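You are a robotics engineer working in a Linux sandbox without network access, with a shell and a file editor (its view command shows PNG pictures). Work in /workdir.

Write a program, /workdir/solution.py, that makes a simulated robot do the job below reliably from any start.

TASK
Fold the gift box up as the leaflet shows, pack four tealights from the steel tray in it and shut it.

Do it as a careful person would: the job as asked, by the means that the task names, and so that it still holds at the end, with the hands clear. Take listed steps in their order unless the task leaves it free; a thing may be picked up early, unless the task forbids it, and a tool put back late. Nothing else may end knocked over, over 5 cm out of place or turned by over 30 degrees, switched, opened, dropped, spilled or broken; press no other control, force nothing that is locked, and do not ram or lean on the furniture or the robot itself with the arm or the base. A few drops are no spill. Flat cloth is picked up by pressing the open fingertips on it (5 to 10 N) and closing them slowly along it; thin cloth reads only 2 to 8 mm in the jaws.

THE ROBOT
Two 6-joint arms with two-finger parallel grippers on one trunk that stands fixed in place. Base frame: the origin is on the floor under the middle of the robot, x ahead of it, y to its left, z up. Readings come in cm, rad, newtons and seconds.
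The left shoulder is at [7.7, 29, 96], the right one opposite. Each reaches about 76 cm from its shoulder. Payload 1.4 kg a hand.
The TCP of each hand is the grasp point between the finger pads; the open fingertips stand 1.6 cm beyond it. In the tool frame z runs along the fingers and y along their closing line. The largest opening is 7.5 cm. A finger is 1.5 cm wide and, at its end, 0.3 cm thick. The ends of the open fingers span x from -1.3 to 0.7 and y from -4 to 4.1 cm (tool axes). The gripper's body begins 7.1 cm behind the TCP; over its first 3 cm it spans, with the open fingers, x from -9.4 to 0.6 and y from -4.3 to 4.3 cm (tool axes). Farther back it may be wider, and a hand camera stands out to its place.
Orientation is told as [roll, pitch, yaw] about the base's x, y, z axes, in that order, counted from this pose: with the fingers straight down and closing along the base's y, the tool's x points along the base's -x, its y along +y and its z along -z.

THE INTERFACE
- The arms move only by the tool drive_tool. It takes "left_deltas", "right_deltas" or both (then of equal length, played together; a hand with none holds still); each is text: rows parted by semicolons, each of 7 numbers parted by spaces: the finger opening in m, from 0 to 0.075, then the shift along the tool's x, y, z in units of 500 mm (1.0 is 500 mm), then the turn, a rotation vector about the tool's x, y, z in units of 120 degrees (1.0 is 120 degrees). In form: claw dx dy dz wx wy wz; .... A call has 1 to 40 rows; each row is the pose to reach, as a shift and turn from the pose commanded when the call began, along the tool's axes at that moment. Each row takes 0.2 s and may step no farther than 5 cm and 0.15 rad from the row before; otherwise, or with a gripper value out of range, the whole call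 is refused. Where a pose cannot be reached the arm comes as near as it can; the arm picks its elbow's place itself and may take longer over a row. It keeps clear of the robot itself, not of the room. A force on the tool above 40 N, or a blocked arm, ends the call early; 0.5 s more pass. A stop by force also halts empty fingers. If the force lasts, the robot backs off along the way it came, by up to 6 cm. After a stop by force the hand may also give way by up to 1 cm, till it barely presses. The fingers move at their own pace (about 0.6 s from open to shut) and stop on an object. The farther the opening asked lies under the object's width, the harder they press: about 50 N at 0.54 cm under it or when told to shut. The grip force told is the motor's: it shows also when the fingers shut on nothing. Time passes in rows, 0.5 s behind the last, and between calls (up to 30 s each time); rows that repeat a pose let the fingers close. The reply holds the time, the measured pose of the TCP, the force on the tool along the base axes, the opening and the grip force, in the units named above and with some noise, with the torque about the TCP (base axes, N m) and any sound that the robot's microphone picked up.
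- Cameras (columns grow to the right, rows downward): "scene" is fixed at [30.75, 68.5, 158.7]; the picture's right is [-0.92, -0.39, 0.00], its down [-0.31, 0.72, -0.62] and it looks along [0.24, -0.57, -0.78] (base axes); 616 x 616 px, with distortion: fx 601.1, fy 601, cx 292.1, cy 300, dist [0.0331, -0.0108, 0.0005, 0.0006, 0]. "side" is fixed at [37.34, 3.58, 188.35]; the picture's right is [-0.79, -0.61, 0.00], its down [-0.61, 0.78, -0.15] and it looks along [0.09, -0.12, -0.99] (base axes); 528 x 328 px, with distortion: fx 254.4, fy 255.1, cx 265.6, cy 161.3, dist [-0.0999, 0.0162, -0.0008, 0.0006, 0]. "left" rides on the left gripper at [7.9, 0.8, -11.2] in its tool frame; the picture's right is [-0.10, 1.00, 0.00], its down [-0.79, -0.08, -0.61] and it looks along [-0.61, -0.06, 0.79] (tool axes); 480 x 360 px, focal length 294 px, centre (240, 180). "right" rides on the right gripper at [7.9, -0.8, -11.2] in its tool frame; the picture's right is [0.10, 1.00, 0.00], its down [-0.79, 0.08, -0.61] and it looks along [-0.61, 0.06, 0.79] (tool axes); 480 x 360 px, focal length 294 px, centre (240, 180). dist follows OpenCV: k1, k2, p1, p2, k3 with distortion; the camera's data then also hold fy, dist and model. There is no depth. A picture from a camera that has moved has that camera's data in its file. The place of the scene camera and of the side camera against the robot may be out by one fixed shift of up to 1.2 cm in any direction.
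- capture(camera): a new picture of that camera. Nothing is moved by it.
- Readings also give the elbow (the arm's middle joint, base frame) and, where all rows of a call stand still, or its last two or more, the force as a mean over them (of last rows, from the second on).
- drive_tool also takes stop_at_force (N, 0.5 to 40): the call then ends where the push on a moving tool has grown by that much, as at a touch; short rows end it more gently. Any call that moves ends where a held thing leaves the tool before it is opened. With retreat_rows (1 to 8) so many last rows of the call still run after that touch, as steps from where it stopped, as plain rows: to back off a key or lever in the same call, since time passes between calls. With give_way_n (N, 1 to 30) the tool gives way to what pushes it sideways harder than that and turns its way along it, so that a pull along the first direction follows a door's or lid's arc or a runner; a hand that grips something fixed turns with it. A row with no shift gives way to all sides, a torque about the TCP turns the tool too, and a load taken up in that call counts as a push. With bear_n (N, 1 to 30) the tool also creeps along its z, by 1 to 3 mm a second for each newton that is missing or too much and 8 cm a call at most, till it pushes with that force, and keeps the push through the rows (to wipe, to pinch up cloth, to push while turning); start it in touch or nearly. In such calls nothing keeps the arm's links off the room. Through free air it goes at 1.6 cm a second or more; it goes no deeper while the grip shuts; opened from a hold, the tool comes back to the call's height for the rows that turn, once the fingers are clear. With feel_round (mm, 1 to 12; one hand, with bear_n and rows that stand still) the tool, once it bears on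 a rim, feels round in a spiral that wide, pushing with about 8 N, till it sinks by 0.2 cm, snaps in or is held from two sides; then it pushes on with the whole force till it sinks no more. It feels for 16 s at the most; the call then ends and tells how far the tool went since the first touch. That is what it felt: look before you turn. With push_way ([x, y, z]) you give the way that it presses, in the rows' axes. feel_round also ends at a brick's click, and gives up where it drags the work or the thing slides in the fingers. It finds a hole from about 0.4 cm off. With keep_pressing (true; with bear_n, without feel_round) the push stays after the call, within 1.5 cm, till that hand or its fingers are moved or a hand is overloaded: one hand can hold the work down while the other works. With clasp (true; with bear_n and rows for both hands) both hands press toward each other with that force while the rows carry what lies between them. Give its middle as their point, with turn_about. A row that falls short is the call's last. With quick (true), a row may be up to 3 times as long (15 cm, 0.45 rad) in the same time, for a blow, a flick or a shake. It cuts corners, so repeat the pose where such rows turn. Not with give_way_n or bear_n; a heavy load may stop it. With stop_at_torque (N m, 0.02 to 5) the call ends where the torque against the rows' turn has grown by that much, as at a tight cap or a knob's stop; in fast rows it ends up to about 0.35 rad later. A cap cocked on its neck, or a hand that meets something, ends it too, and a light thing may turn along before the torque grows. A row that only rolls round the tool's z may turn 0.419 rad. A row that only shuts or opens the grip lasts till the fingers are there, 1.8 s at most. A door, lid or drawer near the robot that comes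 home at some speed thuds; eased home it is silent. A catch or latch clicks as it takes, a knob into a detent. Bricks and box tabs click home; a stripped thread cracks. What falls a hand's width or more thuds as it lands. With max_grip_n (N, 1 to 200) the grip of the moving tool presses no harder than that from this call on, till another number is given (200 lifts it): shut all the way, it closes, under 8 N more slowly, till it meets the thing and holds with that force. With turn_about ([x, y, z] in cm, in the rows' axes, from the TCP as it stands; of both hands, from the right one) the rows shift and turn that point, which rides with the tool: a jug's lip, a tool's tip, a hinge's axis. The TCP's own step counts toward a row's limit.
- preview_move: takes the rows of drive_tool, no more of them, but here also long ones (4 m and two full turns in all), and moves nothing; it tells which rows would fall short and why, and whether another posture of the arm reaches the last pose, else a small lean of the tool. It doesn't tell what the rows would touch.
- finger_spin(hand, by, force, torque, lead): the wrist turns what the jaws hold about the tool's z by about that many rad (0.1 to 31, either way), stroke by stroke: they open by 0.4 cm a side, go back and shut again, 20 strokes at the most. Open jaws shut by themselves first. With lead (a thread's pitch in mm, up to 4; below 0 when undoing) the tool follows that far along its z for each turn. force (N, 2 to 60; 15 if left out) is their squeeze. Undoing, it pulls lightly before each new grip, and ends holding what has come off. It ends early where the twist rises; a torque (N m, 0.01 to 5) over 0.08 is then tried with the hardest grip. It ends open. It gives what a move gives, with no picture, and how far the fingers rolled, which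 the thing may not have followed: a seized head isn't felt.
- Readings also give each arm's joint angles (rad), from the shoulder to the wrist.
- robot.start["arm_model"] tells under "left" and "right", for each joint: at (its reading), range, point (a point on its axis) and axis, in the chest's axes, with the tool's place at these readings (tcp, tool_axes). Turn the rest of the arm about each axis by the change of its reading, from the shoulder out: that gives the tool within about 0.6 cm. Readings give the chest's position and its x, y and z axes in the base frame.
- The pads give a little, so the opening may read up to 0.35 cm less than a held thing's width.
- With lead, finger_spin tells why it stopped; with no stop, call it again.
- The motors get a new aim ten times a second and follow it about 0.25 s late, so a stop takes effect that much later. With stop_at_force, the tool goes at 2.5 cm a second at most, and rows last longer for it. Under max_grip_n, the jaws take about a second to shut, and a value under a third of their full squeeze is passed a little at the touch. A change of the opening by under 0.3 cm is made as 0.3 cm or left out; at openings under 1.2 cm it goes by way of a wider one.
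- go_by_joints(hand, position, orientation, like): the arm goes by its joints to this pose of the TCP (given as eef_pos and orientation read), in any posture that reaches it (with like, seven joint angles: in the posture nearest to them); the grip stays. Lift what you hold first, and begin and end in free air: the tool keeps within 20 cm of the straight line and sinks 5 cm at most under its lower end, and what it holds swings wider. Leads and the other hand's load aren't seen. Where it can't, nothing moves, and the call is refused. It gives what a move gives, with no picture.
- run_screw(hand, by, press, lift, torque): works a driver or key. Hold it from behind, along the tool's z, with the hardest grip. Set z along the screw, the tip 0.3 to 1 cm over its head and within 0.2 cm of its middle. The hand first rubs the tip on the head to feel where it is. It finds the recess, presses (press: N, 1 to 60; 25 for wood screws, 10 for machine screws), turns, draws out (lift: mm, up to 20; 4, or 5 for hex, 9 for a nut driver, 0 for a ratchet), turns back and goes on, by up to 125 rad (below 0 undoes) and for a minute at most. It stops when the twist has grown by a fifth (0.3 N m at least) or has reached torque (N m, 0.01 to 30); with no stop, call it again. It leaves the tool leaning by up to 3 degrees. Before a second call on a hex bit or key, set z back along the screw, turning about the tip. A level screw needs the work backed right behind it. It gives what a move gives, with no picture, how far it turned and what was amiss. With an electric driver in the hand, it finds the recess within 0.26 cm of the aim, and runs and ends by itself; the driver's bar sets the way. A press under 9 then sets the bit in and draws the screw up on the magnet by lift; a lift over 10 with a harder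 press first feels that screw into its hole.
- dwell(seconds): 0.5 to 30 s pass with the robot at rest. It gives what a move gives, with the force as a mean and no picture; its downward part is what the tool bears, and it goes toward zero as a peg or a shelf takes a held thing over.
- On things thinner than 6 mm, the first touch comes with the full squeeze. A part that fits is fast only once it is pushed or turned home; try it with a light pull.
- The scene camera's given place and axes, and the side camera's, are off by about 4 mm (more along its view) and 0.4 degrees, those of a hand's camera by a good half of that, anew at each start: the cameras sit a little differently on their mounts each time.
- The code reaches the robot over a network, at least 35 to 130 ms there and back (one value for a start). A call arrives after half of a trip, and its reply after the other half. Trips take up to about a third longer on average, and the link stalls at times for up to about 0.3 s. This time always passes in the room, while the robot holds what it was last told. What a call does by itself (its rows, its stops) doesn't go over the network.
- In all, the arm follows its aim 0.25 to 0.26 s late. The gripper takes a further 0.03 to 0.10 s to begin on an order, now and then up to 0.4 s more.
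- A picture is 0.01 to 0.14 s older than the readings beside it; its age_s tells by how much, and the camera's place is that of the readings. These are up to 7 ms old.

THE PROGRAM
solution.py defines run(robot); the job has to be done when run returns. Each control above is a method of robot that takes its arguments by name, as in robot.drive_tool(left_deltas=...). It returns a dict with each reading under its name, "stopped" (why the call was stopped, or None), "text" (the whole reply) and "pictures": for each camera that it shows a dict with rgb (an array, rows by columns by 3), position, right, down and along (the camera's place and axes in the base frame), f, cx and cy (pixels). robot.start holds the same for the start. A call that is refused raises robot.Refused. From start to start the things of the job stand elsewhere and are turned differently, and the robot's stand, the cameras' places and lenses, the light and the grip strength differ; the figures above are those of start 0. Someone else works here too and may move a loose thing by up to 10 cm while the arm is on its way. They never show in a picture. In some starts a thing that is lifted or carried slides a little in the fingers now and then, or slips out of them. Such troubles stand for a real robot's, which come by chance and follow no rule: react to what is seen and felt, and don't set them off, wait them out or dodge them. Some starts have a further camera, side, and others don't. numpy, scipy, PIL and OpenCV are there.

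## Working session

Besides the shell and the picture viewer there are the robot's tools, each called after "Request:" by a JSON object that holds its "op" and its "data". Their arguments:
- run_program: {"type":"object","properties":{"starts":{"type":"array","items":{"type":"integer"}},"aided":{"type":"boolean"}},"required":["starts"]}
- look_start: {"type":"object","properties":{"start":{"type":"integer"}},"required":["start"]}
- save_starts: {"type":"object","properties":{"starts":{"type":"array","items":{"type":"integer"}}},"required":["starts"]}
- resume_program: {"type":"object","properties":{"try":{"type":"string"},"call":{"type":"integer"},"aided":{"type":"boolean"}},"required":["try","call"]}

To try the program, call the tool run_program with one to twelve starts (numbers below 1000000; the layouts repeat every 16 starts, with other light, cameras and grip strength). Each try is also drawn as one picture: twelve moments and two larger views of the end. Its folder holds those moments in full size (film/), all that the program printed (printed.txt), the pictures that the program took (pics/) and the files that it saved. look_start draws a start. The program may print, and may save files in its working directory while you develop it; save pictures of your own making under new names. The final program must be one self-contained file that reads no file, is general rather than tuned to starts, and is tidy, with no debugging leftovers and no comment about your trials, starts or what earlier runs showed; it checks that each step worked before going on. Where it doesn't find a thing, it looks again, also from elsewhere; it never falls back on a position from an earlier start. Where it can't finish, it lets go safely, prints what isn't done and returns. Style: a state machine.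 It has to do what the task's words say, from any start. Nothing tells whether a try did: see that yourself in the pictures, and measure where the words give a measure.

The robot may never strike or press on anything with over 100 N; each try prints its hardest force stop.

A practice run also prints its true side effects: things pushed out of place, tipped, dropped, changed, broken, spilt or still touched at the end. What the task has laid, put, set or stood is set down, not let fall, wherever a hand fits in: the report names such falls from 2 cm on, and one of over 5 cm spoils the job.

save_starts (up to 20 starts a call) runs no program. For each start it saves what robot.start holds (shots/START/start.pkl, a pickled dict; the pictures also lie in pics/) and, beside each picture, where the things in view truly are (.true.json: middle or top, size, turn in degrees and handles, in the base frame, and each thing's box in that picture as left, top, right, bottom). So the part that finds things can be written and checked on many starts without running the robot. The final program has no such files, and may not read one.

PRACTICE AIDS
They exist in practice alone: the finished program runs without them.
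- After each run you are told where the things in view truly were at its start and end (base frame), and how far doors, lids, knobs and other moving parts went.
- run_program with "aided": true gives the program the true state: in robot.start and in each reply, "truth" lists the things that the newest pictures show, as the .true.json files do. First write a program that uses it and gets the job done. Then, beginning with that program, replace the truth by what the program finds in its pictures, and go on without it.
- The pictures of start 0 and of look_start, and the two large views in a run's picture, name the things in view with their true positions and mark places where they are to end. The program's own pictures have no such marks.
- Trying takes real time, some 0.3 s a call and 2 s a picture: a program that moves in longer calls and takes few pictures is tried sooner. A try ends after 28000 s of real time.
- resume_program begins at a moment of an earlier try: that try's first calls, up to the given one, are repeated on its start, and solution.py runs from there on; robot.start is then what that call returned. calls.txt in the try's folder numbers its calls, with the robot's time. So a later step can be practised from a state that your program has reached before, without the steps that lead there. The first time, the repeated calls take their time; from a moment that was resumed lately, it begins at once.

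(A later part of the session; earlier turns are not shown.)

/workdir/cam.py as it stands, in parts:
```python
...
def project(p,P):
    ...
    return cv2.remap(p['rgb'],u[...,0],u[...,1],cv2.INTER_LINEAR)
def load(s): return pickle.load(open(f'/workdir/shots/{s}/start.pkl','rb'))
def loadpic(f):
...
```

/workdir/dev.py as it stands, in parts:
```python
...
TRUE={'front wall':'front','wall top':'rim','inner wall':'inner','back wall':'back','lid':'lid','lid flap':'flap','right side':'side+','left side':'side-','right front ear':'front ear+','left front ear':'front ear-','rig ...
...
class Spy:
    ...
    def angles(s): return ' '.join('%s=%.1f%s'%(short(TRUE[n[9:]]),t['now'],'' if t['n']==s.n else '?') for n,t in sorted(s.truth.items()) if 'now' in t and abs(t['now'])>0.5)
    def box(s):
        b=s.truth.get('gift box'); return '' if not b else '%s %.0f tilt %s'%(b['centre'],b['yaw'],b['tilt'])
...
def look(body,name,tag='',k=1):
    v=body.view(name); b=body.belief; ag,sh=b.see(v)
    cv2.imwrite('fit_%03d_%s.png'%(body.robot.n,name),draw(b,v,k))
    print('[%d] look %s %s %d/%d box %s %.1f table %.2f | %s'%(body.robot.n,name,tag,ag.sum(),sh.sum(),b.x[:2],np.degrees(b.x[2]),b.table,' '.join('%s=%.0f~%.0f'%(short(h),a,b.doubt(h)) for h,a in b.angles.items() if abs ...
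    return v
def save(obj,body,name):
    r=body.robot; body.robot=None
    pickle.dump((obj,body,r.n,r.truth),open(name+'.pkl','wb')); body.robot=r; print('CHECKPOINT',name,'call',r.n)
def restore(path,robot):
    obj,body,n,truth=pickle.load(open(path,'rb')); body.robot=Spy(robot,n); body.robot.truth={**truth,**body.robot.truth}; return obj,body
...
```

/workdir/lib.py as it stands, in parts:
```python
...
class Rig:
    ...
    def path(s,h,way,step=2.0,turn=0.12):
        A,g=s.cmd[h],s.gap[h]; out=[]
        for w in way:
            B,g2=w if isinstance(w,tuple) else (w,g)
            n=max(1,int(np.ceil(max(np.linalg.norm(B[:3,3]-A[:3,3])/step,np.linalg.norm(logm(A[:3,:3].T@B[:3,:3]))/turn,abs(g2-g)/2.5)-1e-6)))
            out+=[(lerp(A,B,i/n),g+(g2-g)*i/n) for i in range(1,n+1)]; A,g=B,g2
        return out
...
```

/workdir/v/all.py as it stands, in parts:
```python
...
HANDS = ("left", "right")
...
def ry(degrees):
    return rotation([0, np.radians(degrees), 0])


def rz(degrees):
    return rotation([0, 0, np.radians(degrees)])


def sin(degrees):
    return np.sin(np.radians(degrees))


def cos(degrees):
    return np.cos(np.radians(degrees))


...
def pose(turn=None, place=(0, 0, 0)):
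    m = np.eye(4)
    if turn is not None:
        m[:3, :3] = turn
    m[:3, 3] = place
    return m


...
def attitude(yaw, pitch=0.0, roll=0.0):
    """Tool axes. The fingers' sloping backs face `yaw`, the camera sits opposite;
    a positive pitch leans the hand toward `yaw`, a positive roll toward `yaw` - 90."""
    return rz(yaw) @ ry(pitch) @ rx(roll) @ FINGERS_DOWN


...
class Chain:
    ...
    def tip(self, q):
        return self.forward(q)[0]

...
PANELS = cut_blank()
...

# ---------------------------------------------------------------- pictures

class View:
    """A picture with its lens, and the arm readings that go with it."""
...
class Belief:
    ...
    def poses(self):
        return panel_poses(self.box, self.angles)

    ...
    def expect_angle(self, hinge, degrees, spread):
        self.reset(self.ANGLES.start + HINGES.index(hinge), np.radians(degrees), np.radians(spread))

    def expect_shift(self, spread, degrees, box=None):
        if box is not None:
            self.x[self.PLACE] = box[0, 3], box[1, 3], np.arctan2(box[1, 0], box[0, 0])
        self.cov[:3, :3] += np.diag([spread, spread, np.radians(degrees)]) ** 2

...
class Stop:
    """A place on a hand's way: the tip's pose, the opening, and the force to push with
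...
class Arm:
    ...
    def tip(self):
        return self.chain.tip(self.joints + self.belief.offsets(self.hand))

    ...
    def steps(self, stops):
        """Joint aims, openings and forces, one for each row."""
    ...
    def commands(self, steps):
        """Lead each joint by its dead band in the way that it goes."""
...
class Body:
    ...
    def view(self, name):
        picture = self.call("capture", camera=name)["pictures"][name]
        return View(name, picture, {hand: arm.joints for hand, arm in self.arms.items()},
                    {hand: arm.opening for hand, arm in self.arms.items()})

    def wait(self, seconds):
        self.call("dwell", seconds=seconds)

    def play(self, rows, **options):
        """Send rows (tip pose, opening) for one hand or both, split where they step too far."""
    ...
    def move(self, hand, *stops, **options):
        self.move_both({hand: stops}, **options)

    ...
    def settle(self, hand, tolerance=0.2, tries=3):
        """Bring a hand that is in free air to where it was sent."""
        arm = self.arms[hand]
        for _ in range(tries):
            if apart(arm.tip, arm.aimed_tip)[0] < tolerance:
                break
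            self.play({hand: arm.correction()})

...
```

Request:
{"op": "resume_program", "data": {"try": "015_start4", "call": 181, "aided": true}}

```text
start 4: the program ran to its end; ended at 446 s after 65 calls; force stops 0; side effects: gift is still touched; picture: runs/016_start4/film.png
truly, at the start (base frame, cm): gift box middle [36.0, 14.0, 74.1], turned -172.0 degrees; tealight middle [29.7, -34.6, 75.4], turned 81.0 degrees; gift box inside top [36.0, 13.8, 74.3], turned -172.0 degrees; tealight middle [41.8, -36.0, 75.4], turned 61.0 degrees; tealight middle [35.9, -29.2, 75.4], turned 101.0 degrees; tealight middle [35.6, -41.4, 75.4], turned 41.0 degrees; steel tray middle [35.7, -35.3, 74.6], turned -139.0 degrees; gift box right lid wing middle [29.5, -9.1, 74.1], turned to 0.0 degrees (shut 90.0, open 0.0); gift box right back ear middle [27.1, 1.6, 74.1], turned to 0.0 degrees (shut 90.0, open 0.0); gift box lid middle [39.0, -7.5, 74.1], turned to 0.0 degrees (shut 90.0, open 0.0); gift box back wall middle [37.5, 3.0, 74.1], turned to -0.0 degrees (shut 90.0, open 0.0); gift box right side middle [25.5, 12.5, 74.1], turned to 0.0 degrees (shut 90.0, open 0.0); gift box lid flap middle [40.4, -17.5, 74.1], turned to 0.0 degrees (shut 90.0, open 0.0); gift box left lid wing middle [48.5, -6.5, 74.1], turned to 0.0 degrees (shut 90.0, open 0.0); gift box left back ear middle [47.9, 4.5, 74.1], turned to 0.0 degrees (shut 90.0, open 0.0); gift box right front ear middle [24.0, 23.6, 74.1], turned to -0.0 degrees (shut 90.0, open 0.0)
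truly, at the end (base frame, cm): gift box middle [28.8, 11.8, 74.1], turned -163.0 degrees; tealight middle [29.7, -34.6, 75.4], turned 81.0 degrees; gift box inside top [28.9, 11.7, 74.3], turned -163.0 degrees; tealight middle [41.8, -36.0, 75.4], turned 61.0 degrees; tealight middle [35.9, -29.2, 75.4], turned 101.0 degrees; tealight middle [35.6, -41.4, 75.4], turned 41.0 degrees; gift box back wall middle [32.1, 1.2, 74.2], turned to 0.0 degrees (shut 90.0, open 0.0); gift box right back ear middle [22.0, -1.8, 74.2], turned to 0.1 degrees (shut 90.0, open 0.0); gift box left side middle [36.9, 14.3, 76.6], turned to 83.6 degrees (shut 90.0, open 0.0); gift box right side middle [18.7, 8.7, 74.2], turned to 0.0 degrees (shut 90.0, open 0.0); gift box left back ear middle [40.7, 4.0, 76.5], turned to -12.8 degrees (shut 90.0, open 0.0); gift box left front ear middle [34.2, 25.2, 76.5], turned to -12.8 degrees (shut 90.0, open 0.0); gift box lid middle [35.2, -8.8, 74.2], turned to -0.0 degrees (shut 90.0, open 0.0); gift box right lid wing middle [26.1, -11.9, 74.2], turned to 0.0 degrees (shut 90.0, open 0.0); gift box front wall middle [25.6, 22.4, 74.2], turned to 0.0 degrees (shut 90.0, open 0.0); gift box right front ear middle [15.5, 19.5, 74.2], turned to 0.0 degrees (shut 90.0, open 0.0)
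truly, parts that move: gift box right lid wing turns from 90 (shut) to 0 (open) degrees: 0 at the start, 0 to 0 on the way, 0 at the end; gift box right back ear turns from 90 (shut) to 0 (open) degrees: 0 at the start, 0 to 0.1 on the way, 0.1 at the end; gift box lid turns from 90 (shut) to 0 (open) degrees: 0 at the start, 0 to 0 on the way, -0 at the end; gift box back wall turns from 90 (shut) to 0 (open) degrees: -0 at the start, -0 to 1 on the way, 0 at the end; gift box right side turns from 90 (shut) to 0 (open) degrees: 0 at the start, 0 to 0 on the way, 0 at the end; gift box lid flap turns from 90 (shut) to 0 (open) degrees: 0 at the start, 0 to 0 on the way, 0 at the end; gift box left lid wing turns from 90 (shut) to 0 (open) degrees: 0 at the start, 0 to 0.1 on the way, 0.1 at the end; gift box left back ear turns from 90 (shut) to 0 (open) degrees: 0 at the start, -29.4 to 0.1 on the way, -12.8 at the end
```

```bash
cd /workdir; D=$(ls -d runs/* | tail -1); cat $D/log.txt
```

```text
[184] look left  99/155 box [30.46 11.22] -165.4 table 74.01 | s-=18~2
[185] look side  162/179 box [30.17 11.09] -166.0 table 74.01 | s-=18~2
[187] look left  80/146 box [30.17 11.11] -166.0 table 74.00 | s-=18~2
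[189] look right  142/180 box [30.47 11.17] -165.8 table 74.01 | s-=17~1
[191] look right  98/143 box [30.46 11.18] -165.8 table 74.01 | s-=17~1
[195]              r tip [3.37 5.72 0.3 ] err [ 0.37  0.71 -0.3 ] rot [ 2. -0.  0.] gap 0.00 grip 45.1 | s-=17.9 | [29.4, 11.4, 74.1] -166 tilt 0
 19:18.4(F3 err 0.7,-0.2) 30:34.2(F7 err 0.8,0.2) 45:51.0(F8 err 1.0,0.2) 60:73.9(F8 err 1.6,0.4) [29.4, 11.4, 74.1] -166 tilt 0
 50:60.6(F5 err 1.2,0.3) 40:47.1(F3 err 0.9,0.3) 30:35.2(F0 err 0.2,0.1) 20:35.2(F0 err 0.1,0.1) [29.4, 11.4, 74.1] -166 tilt 0
 45:63.2(F5 err 1.9,-0.3) 60:83.4(F8 err 2.5,-0.5) 75:94.2(F9 err 2.3,-0.7) 90:131.9(F10 err 3.8,-0.6) [28.8, 11.7, 74.1] -163 tilt 0
 80:111.3(F6 err 3.0,0.0) 65:79.3(F3 err 1.5,0.2) 50:66.1(F1 err 0.7,0.1) 35:66.1(F0 err -0.0,0.0) 25:66.1(F0 err -0.0,0.1) [28.8, 11.7, 74.1] -163 tilt 0
 60:81.9(F5 err 2.8,-0.3) 75:102.5(F7 err 2.7,-0.3) 90:134.4(F10 err 4.1,-0.6) 105:136.9(F10 err 3.3,-0.6) 120:140.2(F10 err 2.6,-0.5) [28.8, 11.7, 74.1] -163 tilt 0
 105:135.9(F6 err 3.1,-0.6) 90:100.0(F3 err 1.5,-0.2) 75:78.7(F1 err 0.7,-0.2) 60:78.3(F0 err 0.1,-0.1) 45:78.3(F0 err -0.1,-0.0) [28.8, 11.7, 74.1] -163 tilt 0
 75:87.0(F3 err 1.6,-0.4) 90:114.4(F6 err 2.4,-0.5) 105:134.9(F8 err 2.9,-0.8) 120:137.3(F10 err 2.1,-0.6) 135:141.2(F10 err 1.3,-0.2) 150:146.1(F10 err 0.8,0.2) [28.8, 11.7, 74.1] -163 tilt 0
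 135:140.4(F6 err 1.2,-0.2) 120:128.5(F3 err 1.2,-0.3) 105:100.2(F1 err 0.4,-0.2) 90:83.9(F0 err -0.2,0.1) 75:83.7(F0 err -0.1,0.0) 60:83.7(F0 err 0.0,0.0) [28.8, 11.8, 74.1] -163 tilt 0
83.6
CHECKPOINT end call 246
```

```bash
cd /workdir; cat cam.py; python3 - <<'E'
import sys; sys.path.insert(0,'/workdir')
from dev import *
ims=[]
for s in range(16):
    st=pickle.load(open(f'shots/{s}/start.pkl','rb'))
    v=View('side',st['pictures']['side'],None,None)
    k=2.2
    xs=np.arange(100,-10,-1/k); ys=np.arange(95,-85,-1/k)
    X,Y=np.meshgrid(xs,ys,indexing='ij'); P=np.stack([X,Y,np.full_like(X,74)],-1)
    pix=v.project(v.told,P).astype(np.float32)
    im=cv2.remap(v.rgb[:,:,::-1],pix[...,0],pix[...,1],cv2.INTER_LINEAR).copy()
    f=lambda x,y:(int((95-y)*k),int((100-x)*k))
    for y in(30,-30):
        cv2.circle(im,f(6,y),int(52*k),(0,255,0),1); cv2.circle(im,f(6,y),3,(0,255,0),-1)
    cv2.circle(im,f(6,-30),int(62*k),(0,200,255),1)
    cv2.putText(im,str(s),(5,20),0,0.7,(0,0,255),2); ims.append(im)
cv2.imwrite('v/a.png',np.vstack([np.hstack(ims[i:i+4]) for i in range(0,16,4)]))
E
```

```text
import numpy as np, cv2, pickle, json, glob
def project(p,P):
    P=np.asarray(P,float)-p['position']
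    z=P@np.asarray(p['along']); x=P@np.asarray(p['right'])/z; y=P@np.asarray(p['down'])/z
    if 'dist' in p:
        k1,k2,p1,p2,k3=p['dist']; r=x*x+y*y; g=1+k1*r+k2*r*r+k3*r**3
        x,y=x*g+2*p1*x*y+p2*(r+2*x*x),y*g+p1*(r+2*y*y)+2*p2*x*y
    u=np.stack([p['f']*x+p['cx'],p.get('fy',p['f'])*y+p['cy']],-1)
    u[z<=0]=-1e4
    return u
def topdown(p,z=74,xr=(5,100),yr=(-60,90),k=3.3):
    xs=np.arange(xr[1],xr[0],-1/k); ys=np.arange(yr[1],yr[0],-1/k)
    X,Y=np.meshgrid(xs,ys,indexing='ij')
    u=project(p,np.stack([X,Y,X*0+z],-1)).astype(np.float32)
    return cv2.remap(p['rgb'],u[...,0],u[...,1],cv2.INTER_LINEAR)
def load(s): return pickle.load(open(f'/workdir/shots/{s}/start.pkl','rb'))
def loadpic(f):
    p=json.load(open(f.replace('.png','.json')))
    for k in ('position','right','down','along'): p[k]=np.array(p[k])
    p['rgb']=cv2.imread(f)[:,:,::-1].copy()
    return p
```

View /workdir/v/a.png

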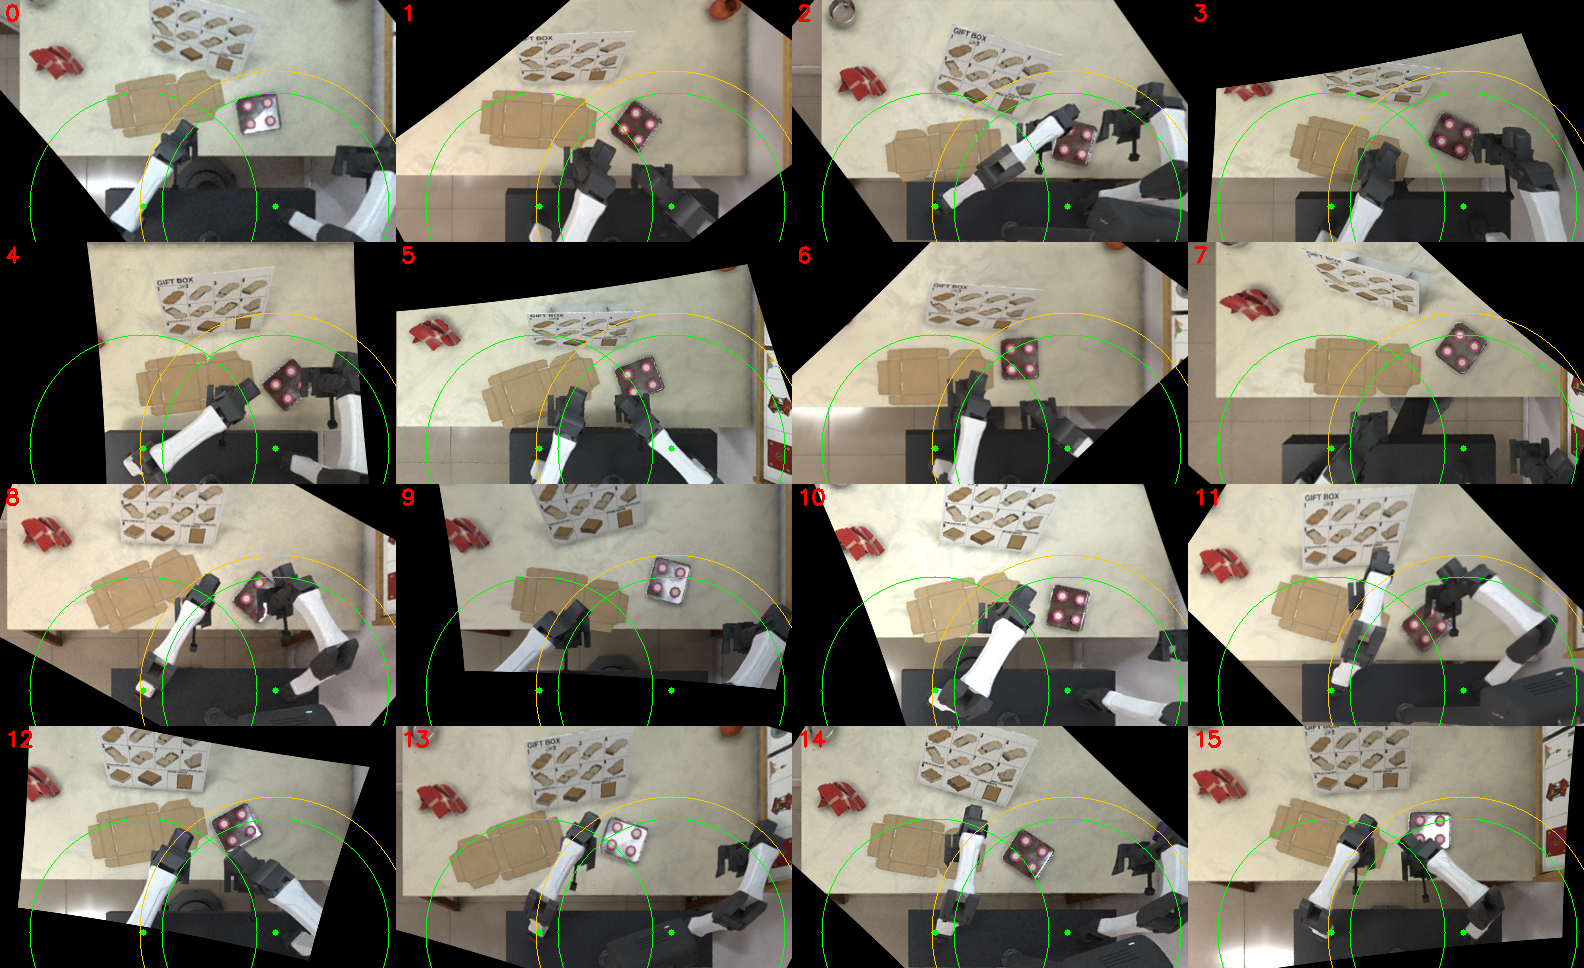

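```bash
cd /workdir; cat > solution.py <<'E'
import sys; sys.path.insert(0,'/workdir')
from dev import *
def run(robot):
    _,b=restore('/workdir/runs/016_start4/end.pkl',robot); be=b.belief; spy=b.robot
    L,R=HANDS; a=b.arms[L]
    def S(p,yaw,pitch=0,roll=0,gap=None,F=(0,0,0),v=2.5,aside=0): return Stop(be.box@pose(attitude(yaw,pitch,roll),p),gap,be.box[:3,:3]@F,v,aside)
    ang=lambda n='left side': spy.truth['gift box '+n]['now']
    be.expect_shift(0.5,3); be.expect_angle('side-',ang(),2); be.expect_angle('front ear-',-13,2); be.expect_angle('back ear-',-13,2)
    b.move(L,S([-12,-6,9],160,0)); look(b,L); b.move(L,S([-10,-12,8],180,0)); look(b,L); look(b,R); b.view('side')
    def ear(e,r=4.3,z=2.8,F=0):
        p=np.array([-8.4,-8.32,z])+rz(e)@[-0.5,-r,0]
        return S(p,np.clip(270+e-90,150,270)-90,0,gap=0,F=F*rz(e)@[1,0,0],v=0.8)
    def go(es,F=0):
        out=''
        for e in es:
            b.move(L,ear(e,F=F)); out+=' %d:%.1f/%.0f'%(e,ang('left front ear'),ang())
        print(out,spy.box())
    b.move(L,ear(-30,z=8),ear(-30)); b.settle(L)
    go([-10,10,30,50],0.5); go([40,30,20,10])
    go([30,50,70,90],1); go([75,60,45,30])
    go([60,90],1); b.wait(25); go([75,60,45,30])
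    go([60,90,110,130],1); b.view(L); go([110,90,70,50])
    go([80,110,130,150,165,175],1); b.view(L); b.view('side'); go([150,130,110,90,70])
    b.move(L,ear(70,z=8)); b.view(L); b.view(R); b.view('side'); print(spy.angles())
    b.move(L,S([-15,-1,8],90,-15),S([-11,-1,3.6],90,-15))
    def arc(t,F=0,v=0.7):
        r=3.9; x,z=-8.15-r*cos(t)-0.4*sin(t),r*sin(t)-0.15*cos(t)
        return Stop(be.box@pose(attitude(90,-15),[x,-1,z]),0,be.box[:3,:3]@(F*np.array([cos(np.clip(t-90,-25,90)),0,-sin(np.clip(t-90,-25,90))])),v)
    for t,F in((80,1),(95,2),(105,3),(105,5),(95,2),(80,0),(70,0)):
        b.move(L,arc(t,F)); print(t,F,spy.angles())
    b.move(L,S([-15,-1,8],90,-15)); save(None,b,'end')
E
```

```text
(no output)
```

Request:
{"op": "resume_program", "data": {"try": "016_start4", "call": 246, "aided": true}}

```text
start 4: the program ran to its end; ended at 558 s after 67 calls; force stops 0; side effects: gift is still touched; picture: runs/017_start4/film.png
truly, at the start (base frame, cm): gift box middle [36.0, 14.0, 74.1], turned -172.0 degrees; tealight middle [29.7, -34.6, 75.4], turned 81.0 degrees; gift box inside top [36.0, 13.8, 74.3], turned -172.0 degrees; tealight middle [41.8, -36.0, 75.4], turned 61.0 degrees; tealight middle [35.9, -29.2, 75.4], turned 101.0 degrees; tealight middle [35.6, -41.4, 75.4], turned 41.0 degrees; steel tray middle [35.7, -35.3, 74.6], turned -139.0 degrees; gift box right lid wing middle [29.5, -9.1, 74.1], turned to 0.0 degrees (shut 90.0, open 0.0); gift box right back ear middle [27.1, 1.6, 74.1], turned to 0.0 degrees (shut 90.0, open 0.0); gift box lid middle [39.0, -7.5, 74.1], turned to 0.0 degrees (shut 90.0, open 0.0); gift box back wall middle [37.5, 3.0, 74.1], turned to -0.0 degrees (shut 90.0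, open 0.0); gift box right side middle [25.5, 12.5, 74.1], turned to 0.0 degrees (shut 90.0, open 0.0); gift box lid flap middle [40.4, -17.5, 74.1], turned to 0.0 degrees (shut 90.0, open 0.0); gift box left lid wing middle [48.5, -6.5, 74.1], turned to 0.0 degrees (shut 90.0, open 0.0); gift box left back ear middle [47.9, 4.5, 74.1], turned to 0.0 degrees (shut 90.0, open 0.0); gift box right front ear middle [24.0, 23.6, 74.1], turned to -0.0 degrees (shut 90.0, open 0.0)
truly, at the end (base frame, cm): gift box middle [28.9, 12.0, 74.1], turned -162.0 degrees; tealight middle [29.7, -34.6, 75.4], turned 81.0 degrees; gift box inside top [29.0, 11.9, 74.3], turned -162.0 degrees; tealight middle [41.8, -36.0, 75.4], turned 61.0 degrees; tealight middle [35.9, -29.2, 75.4], turned 101.0 degrees; tealight middle [35.6, -41.4, 75.4], turned 41.0 degrees; gift box back wall middle [32.2, 1.5, 74.1], turned to 0.0 degrees (shut 90.0, open 0.0); gift box right back ear middle [22.2, -1.6, 74.2], turned to 0.1 degrees (shut 90.0, open 0.0); gift box right side middle [18.8, 8.9, 74.2], turned to 0.0 degrees (shut 90.0, open 0.0); gift box left side middle [36.9, 14.6, 76.6], turned to 83.9 degrees (shut 90.0, open 0.0); gift box left front ear middle [31.8, 21.3, 76.8], turned to 96.9 degrees (shut 90.0, open 0.0); gift box left back ear middle [40.8, 4.3, 76.5], turned to -12.6 degrees (shut 90.0, open 0.0); gift box lid middle [35.4, -8.6, 74.2], turned to -0.0 degrees (shut 90.0, open 0.0); gift box right lid wing middle [26.4, -11.8, 74.2], turned to 0.0 degrees (shut 90.0, open 0.0); gift box front wall middle [25.6, 22.6, 74.2], turned to -0.0 degrees (shut 90.0, open 0.0); gift box right front ear middle [15.5, 19.6, 74.2], turned to 0.0 degrees (shut 90.0, open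 0.0)
truly, parts that move: gift box right lid wing turns from 90 (shut) to 0 (open) degrees: 0 at the start, 0 to 0 on the way, 0 at the end; gift box right back ear turns from 90 (shut) to 0 (open) degrees: 0 at the start, 0 to 0.1 on the way, 0.1 at the end; gift box lid turns from 90 (shut) to 0 (open) degrees: 0 at the start, 0 to 0 on the way, -0 at the end; gift box back wall turns from 90 (shut) to 0 (open) degrees: -0 at the start, -0 to -0 on the way, 0 at the end; gift box right side turns from 90 (shut) to 0 (open) degrees: 0 at the start, 0 to 0 on the way, 0 at the end; gift box lid flap turns from 90 (shut) to 0 (open) degrees: 0 at the start, 0 to 0 on the way, 0 at the end; gift box left lid wing turns from 90 (shut) to 0 (open) degrees: 0 at the start, 0 to 0.1 on the way, 0.1 at the end; gift box left back ear turns from 90 (shut) to 0 (open) degrees: 0 at the start, -29.4 to 0.1 on the way, -12.6 at the end
```

```bash
cd /workdir; D=$(ls -d runs/* | tail -1); cat $D/log.txt
```

```text
[248] look left  72/78 box [30.02 11.56] -162.0 table 74.01 | s-=84~1 fe-=-13~2 be-=-13~1
[250] look left  56/61 box [29.97 11.74] -162.2 table 74.01 | s-=85~1 fe-=-13~1 be-=-13~1
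[251] look right  54/132 box [29.73 11.52] -162.1 table 74.03 | s-=84~1 fe-=-13~1 be-=-13~1
 -10:-4.4/84 10:9.4/88 30:27.1/93 50:45.8/93 [28.9, 11.9, 74.1] -163 tilt 0
 40:36.1/93 30:26.2/91 20:21.4/85 10:20.4/84 [28.9, 11.9, 74.1] -163 tilt 0
 30:32.5/85 50:49.2/91 70:71.0/91 90:91.7/90 [28.9, 11.9, 74.1] -163 tilt 0
 75:77.0/90 60:63.1/89 45:52.2/84 30:45.2/84 [28.9, 11.9, 74.1] -163 tilt 0
 60:65.0/86 90:93.9/88 [28.9, 11.9, 74.1] -163 tilt 0
 75:83.6/85 60:68.1/85 45:55.6/84 30:55.6/84 [28.9, 12.0, 74.1] -163 tilt 0
 60:67.9/85 90:97.9/87 110:127.9/86 130:155.1/87 [28.9, 12.0, 74.1] -163 tilt 0
 110:123.7/87 90:96.9/84 70:85.3/81 50:79.6/81 [28.9, 12.0, 74.1] -163 tilt 0
 80:94.6/81 110:128.9/81 130:155.0/82 150:168.9/76 165:172.0/70 175:172.0/69 [28.9, 12.0, 74.1] -163 tilt 0
 150:157.9/69 130:141.0/69 110:121.6/69 90:99.9/69 70:96.9/69 [28.9, 12.0, 74.1] -163 tilt 0
be-=-12.6 fe-=96.9 s-=69.2
80 1 be-=-12.6 fe-=96.9 s-=84.2
95 2 be-=-12.6 fe-=96.9 s-=92.0
105 3 be-=-12.6 fe-=96.9 s-=92.0
105 5 be-=-12.6 fe-=96.9 s-=92.0
95 2 be-=-12.6 fe-=96.9 s-=92.0
80 0 be-=-12.6 fe-=96.9 s-=84.5
70 0 be-=-12.6 fe-=96.9 s-=83.9
CHECKPOINT end call 313
```

```bash
cd /workdir; cat >> dev.py <<'E'
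NAME={v:'gift box '+k for k,v in TRUE.items()}
def crease_frame(be,name,along):
    """x: inward, z: up, origin on the table under the crease."""
    p=PANELS[name]; out=np.cross([0,0,1],p.axis)
    m=pose(np.c_[-out,np.cross([0,0,1],-out),[0,0,1]],[*p.pivot[:2],0])
    m[:3,3]+=np.abs(p.axis)*along
    return be.poses()[p.parent]@m
E
cat > solution.py <<'E'
import sys; sys.path.insert(0,'/workdir')
from dev import *
def run(robot):
    _,b=restore('/workdir/runs/008_start4/pre.pkl',robot); be=b.belief; spy=b.robot
    L,R=HANDS; a=b.arms[L]
    def rounds(name,along,r,yaw,pitch,N=14,P=24,push=0,hold=0,D=7.0):
        ang=lambda: spy.truth[NAME[name]]['now']
        def relook():
            C=crease_frame(be,name,along)
            b.move(L,Stop(C@pose(attitude(yaw,0),[-1,0,8]),7.5)); be.expect_shift(0.5,2)
            if NAME[name] in spy.truth: be.expect_angle(name,ang(),2)
            look(b,L)
        relook()
        for k in range(6):
            C=crease_frame(be,name,along); a0=max(ang(),0); d=D-r*cos(a0)
            side=np.sign((attitude(yaw)[:,1])[0])
            def pinch(t,g,P,share=1.0,gap=None,v=1.0,f=0):
                return Stop(C@pose(ry(t)@attitude(yaw,pitch),[d-g/2*cos(t),0,0.26+g/2*sin(t)]),gap,C[:3,:3]@[f,0,-P],v,side*g/2*share)
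            b.move(L,Stop(C@pose(attitude(yaw,pitch),[d-3.75,0,1+r*sin(a0)]),7.5)); b.settle(L)
            b.move(L,pinch(-2,7.5,0,v=0.7),pinch(-2,7.5,P,0.4))
            rows=a.commands(a.steps([pinch(-2,D,P,0.7)]*5)); rows=[(q[0],0) for q in rows]
            b.play({L:rows},max_grip_n=N); g0=a.opening; a.gap=g0-0.6
            d=g0-r*cos(a0); out='%s round %d a0 %.1f g0 %.2f N %.1f:'%(name,k,a0,g0,a.squeeze)
            ov=r*sin(a0)
            def geom(A):
                x,z=d+r*cos(A),r*sin(A); c=np.hypot(x,z)
                return np.degrees(np.arctan2(z,x)-np.arcsin(ov/c))-2*max(0,1-A/30),np.sqrt(c*c-ov*ov)
            top=10.5+2.5*a0 if a0<6 else 80
            ok=True
            for A in (np.linspace(a0,top,3)[1:] if top<80 else [18,26,34,42,50,60,70,80]):
                t,g=geom(A); b.move(L,pinch(t,g,P,gap=g-0.6,f=push)); out+=' %.0f:%.1f(%.2f/%.2f,%.1f)'%(A,ang(),a.opening,g,a.squeeze)
                if a.squeeze<1: ok=False; break
            if ok and top==80:
                for g in np.arange(g-1,0.5,-0.8):
                    b.move(L,pinch(t,g,P,gap=g,f=push)); out+=' g%.1f:%.1f(%.2f,%.1f)'%(g,ang(),a.opening,a.squeeze)
                b.view(L); b.wait(hold); out+=' held %.1f'%ang()
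                a.gap=a.opening; b.move(L,pinch(t,6.5,P*0.6,gap=6.5,v=0.4),pinch(t,6.5,0))
                m=pinch(t,6.5,0); m.tip=m.tip@pose(place=(0,0,-5)); b.move(L,m)
                print(out,'-> rest %.1f'%ang(),spy.box()); relook(); return
            if ok:
                b.wait(hold) if hold else None
                t,g=geom(a0+0.5*(top-8-a0)+2); b.move(L,pinch(t,g,P,f=push,v=0.3)); out+=' back %.1f'%ang()
            a.gap=a.opening; b.move(L,pinch(t,g,5,gap=7.5)); b.move(L,Stop(C@pose(attitude(yaw,pitch),[d-3.75,0,3]),7.5))
            print(out,'-> rest %.1f'%ang(),spy.box())
            if not ok or k%2: relook()
    rounds('side-',0,4.75,90,0,push=4,hold=10)
    b.move(L,Stop(be.box@pose(attitude(90),[-6,12,12]),7.5))
    save(None,b,'s1')
    rounds('wing-',22,4.0,90,-15,push=4,hold=10)
    save(None,b,'w1')
    b.move(L,Stop(be.box@pose(attitude(90),[0,-5,14]),7.5))
    rounds('rim',0,5.36,-90,0,push=4,hold=10)
E
```

```text
(no output)
```

Request:
{"op": "resume_program", "data": {"try": "008_start4", "call": 9, "aided": true}}

```text
start 4: the program ran to its end; ended at 357 s after 201 calls; force stops 0; side effects: none; picture: runs/018_start4/film.png
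truly, at the start (base frame, cm): gift box middle [36.0, 14.0, 74.1], turned -172.0 degrees; tealight middle [29.7, -34.6, 75.4], turned 81.0 degrees; gift box inside top [36.0, 13.8, 74.3], turned -172.0 degrees; tealight middle [41.8, -36.0, 75.4], turned 61.0 degrees; tealight middle [35.9, -29.2, 75.4], turned 101.0 degrees; tealight middle [35.6, -41.4, 75.4], turned 41.0 degrees; steel tray middle [35.7, -35.3, 74.6], turned -139.0 degrees; gift box right lid wing middle [29.5, -9.1, 74.1], turned to 0.0 degrees (shut 90.0, open 0.0); gift box right back ear middle [27.1, 1.6, 74.1], turned to 0.0 degrees (shut 90.0, open 0.0); gift box lid middle [39.0, -7.5, 74.1], turned to 0.0 degrees (shut 90.0, open 0.0); gift box back wall middle [37.5, 3.0, 74.1], turned to -0.0 degrees (shut 90.0, open 0.0); gift box right side middle [25.5, 12.5, 74.1], turned to 0.0 degrees (shut 90.0, open 0.0); gift box lid flap middle [40.4, -17.5, 74.1], turned to 0.0 degrees (shut 90.0, open 0.0); gift box left lid wing middle [48.5, -6.5, 74.1], turned to 0.0 degrees (shut 90.0, open 0.0); gift box left back ear middle [47.9, 4.5, 74.1], turned to 0.0 degrees (shut 90.0, open 0.0); gift box right front ear middle [24.0, 23.6, 74.1], turned to -0.0 degrees (shut 90.0, open 0.0)
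truly, at the end (base frame, cm): gift box middle [39.8, 29.2, 74.1], turned -172.0 degrees; tealight middle [29.7, -34.6, 75.4], turned 81.0 degrees; gift box inside top [39.8, 29.0, 74.3], turned -172.0 degrees; tealight middle [41.8, -36.0, 75.4], turned 61.0 degrees; tealight middle [35.9, -29.2, 75.4], turned 101.0 degrees; tealight middle [35.6, -41.4, 75.4], turned 41.0 degrees; gift box right side middle [29.3, 27.7, 74.2], turned to 0.0 degrees (shut 90.0, open 0.0); gift box back wall middle [41.4, 18.2, 74.1], turned to 0.0 degrees (shut 90.0, open 0.0); gift box front wall middle [38.2, 40.2, 74.2], turned to 0.0 degrees (shut 90.0, open 0.0); gift box left side middle [50.3, 30.7, 74.2], turned to 0.7 degrees (shut 90.0, open 0.0); gift box right back ear middle [30.9, 16.8, 74.2], turned to 0.0 degrees (shut 90.0, open 0.0); gift box wall top middle [37.8, 42.9, 74.2], turned to 0.4 degrees (shut 90.0, open 0.0); gift box right front ear middle [27.8, 38.8, 74.2], turned to 0.1 degrees (shut 90.0, open 0.0); gift box left back ear middle [51.8, 19.8, 74.2], turned to -0.0 degrees (shut 90.0, open 0.0); gift box left front ear middle [48.6, 41.8, 74.2], turned to 0.0 degrees (shut 90.0, open 0.0); gift box inner wall middle [37.4, 45.5, 74.2], turned to -0.0 degrees (shut 90.0, open 0.0)
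truly, parts that move: gift box right lid wing turns from 90 (shut) to 0 (open) degrees: 0 at the start, 0 to 0 on the way, 0 at the end; gift box right back ear turns from 90 (shut) to 0 (open) degrees: 0 at the start, 0 to 0 on the way, 0 at the end; gift box lid turns from 90 (shut) to 0 (open) degrees: 0 at the start, 0 to 0.1 on the way, 0 at the end; gift box back wall turns from 90 (shut) to 0 (open) degrees: -0 at the start, -0.1 to -0 on the way, 0 at the end; gift box right side turns from 90 (shut) to 0 (open) degrees: 0 at the start, 0 to 0 on the way, 0 at the end; gift box lid flap turns from 90 (shut) to 0 (open) degrees: 0 at the start, 0 to 0.1 on the way, 0.1 at the end; gift box left lid wing turns from 90 (shut) to 0 (open) degrees: 0 at the start, 0 to 0.2 on the way, 0.1 at the end; gift box left back ear turns from 90 (shut) to 0 (open) degrees: 0 at the start, 0 to 0 on the way, -0 at the end
```

```bash
cd /workdir; D=$(ls -d runs/* | tail -1); cat $D/log.txt
```

```text
[11] look left  77/159 box [36.72 13.65] -171.3 table 74.01 | 
side- round 0 a0 0.0 g0 7.21 N 15.5: 5:6.2(7.17/7.20,14.4) 10:11.3(7.14/7.18,12.3) back 3.8 -> rest 0.9 [35.9, 13.9, 74.1] -172 tilt 0
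side- round 1 a0 0.9 g0 7.04 N 10.7: 7:7.3(7.00/7.03,9.1) 13:13.9(6.97/7.00,16.0) back 5.9 -> rest 0.5 [35.9, 13.9, 74.2] -172 tilt 0
[32] look left  77/158 box [36.68 13.67] -171.4 table 74.00 | 
side- round 2 a0 0.5 g0 7.14 N 16.2: 6:7.0(7.11/7.13,14.4) 12:12.8(7.07/7.11,12.8) back 4.6 -> rest 0.8 [35.8, 13.9, 74.2] -172 tilt 0
side- round 3 a0 0.8 g0 7.14 N 15.9: 7:7.2(7.11/7.13,15.8) 12:13.7(7.07/7.10,12.5) back 5.0 -> rest 0.7 [35.8, 13.9, 74.2] -172 tilt 0
[55] look left  81/159 box [36.67 13.72] -171.4 table 74.00 | 
side- round 4 a0 0.7 g0 7.21 N 12.3: 6:7.4(7.17/7.20,11.7) 12:13.6(7.14/7.17,8.3) back 5.0 -> rest 0.6 [35.8, 13.9, 74.2] -172 tilt 0
side- round 5 a0 0.6 g0 6.97 N 16.1: 6:7.1(6.94/6.96,14.9) 12:12.7(6.90/6.94,12.7) back 4.8 -> rest 0.7 [35.7, 13.9, 74.2] -172 tilt 0
[78] look left  82/159 box [36.68 13.64] -171.5 table 74.00 | 
CHECKPOINT s1 call 79
[81] look left  56/69 box [36.72 13.29] -171.6 table 74.00 | 
wing- round 0 a0 0.0 g0 5.07 N 5.0: 5:0.1(4.49/5.07,0.0) -> rest 0.1 [35.8, 13.9, 74.2] -172 tilt 0
[92] look left  53/71 box [36.89 13.31] -171.3 table 73.99 | 
wing- round 1 a0 0.1 g0 7.07 N 10.1: 5:0.1(6.53/7.06,0.0) -> rest 0.1 [35.7, 14.0, 74.2] -172 tilt 0
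[103] look left  54/72 box [36.95 13.51] -171.6 table 73.99 | 
wing- round 2 a0 0.1 g0 5.81 N 5.9: 5:0.1(5.20/5.80,0.0) -> rest 0.1 [35.8, 14.0, 74.2] -172 tilt 0
[114] look left  56/71 box [37.02 13.55] -171.3 table 73.99 | 
wing- round 3 a0 0.1 g0 5.81 N 5.5: 5:0.1(5.17/5.80,0.1) -> rest 0.1 [35.8, 14.0, 74.2] -172 tilt 0
[124] look left  56/70 box [37.1  13.68] -171.3 table 73.99 | 
wing- round 4 a0 0.1 g0 5.47 N 4.9: 5:0.1(4.90/5.47,0.0) -> rest 0.1 [35.9, 14.0, 74.2] -172 tilt 0
[135] look left  57/73 box [37.2  13.59] -171.0 table 73.98 | 
wing- round 5 a0 0.1 g0 5.68 N 4.5: 5:0.1(5.07/5.67,0.0) -> rest 0.1 [36.0, 14.0, 74.2] -171 tilt 0
[145] look left  55/70 box [37.29 13.77] -170.8 table 73.98 | 
CHECKPOINT w1 call 145
[148] look left  26/79 box [37.53 14.02] -171.3 table 73.98 | 
rim round 0 a0 -0.0 g0 2.35 N 0.1: 5:0.3(1.63/2.38,0.0) -> rest 0.4 [36.7, 16.1, 74.1] -172 tilt 0
[158] look left  20/78 box [38.18 14.23] -171.9 table 73.98 | 
rim round 1 a0 0.4 g0 2.58 N 0.0: 6:0.4(2.01/2.61,0.0) -> rest 0.4 [37.4, 18.4, 74.1] -173 tilt 0
[168] look left  12/78 box [38.97 14.38] -172.3 table 73.98 | 
rim round 2 a0 0.4 g0 2.21 N 0.0: 6:0.4(1.53/2.25,0.0) -> rest 0.4 [37.7, 21.1, 74.2] -172 tilt 0
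[179] look left  8/76 box [39.55 14.55] -172.5 table 73.98 | 
rim round 3 a0 0.4 g0 2.18 N 0.0: 6:0.4(1.46/2.22,0.1) -> rest 0.4 [38.6, 24.0, 74.2] -172 tilt 0
[190] look left  8/77 box [40.81 14.94] -172.2 table 73.98 | 
rim round 4 a0 0.4 g0 2.31 N 0.1: 6:0.4(1.60/2.35,0.1) -> rest 0.4 [39.1, 26.7, 74.1] -172 tilt 0
[201] look left  8/75 box [41.79 15.37] -171.6 table 73.98 | 
rim round 5 a0 0.4 g0 2.62 N 0.0: 6:0.4(1.94/2.65,0.0) -> rest 0.4 [39.8, 29.2, 74.1] -172 tilt 0
[210] look left  8/75 box [42.79 15.71] -171.8 table 73.98 | 
```

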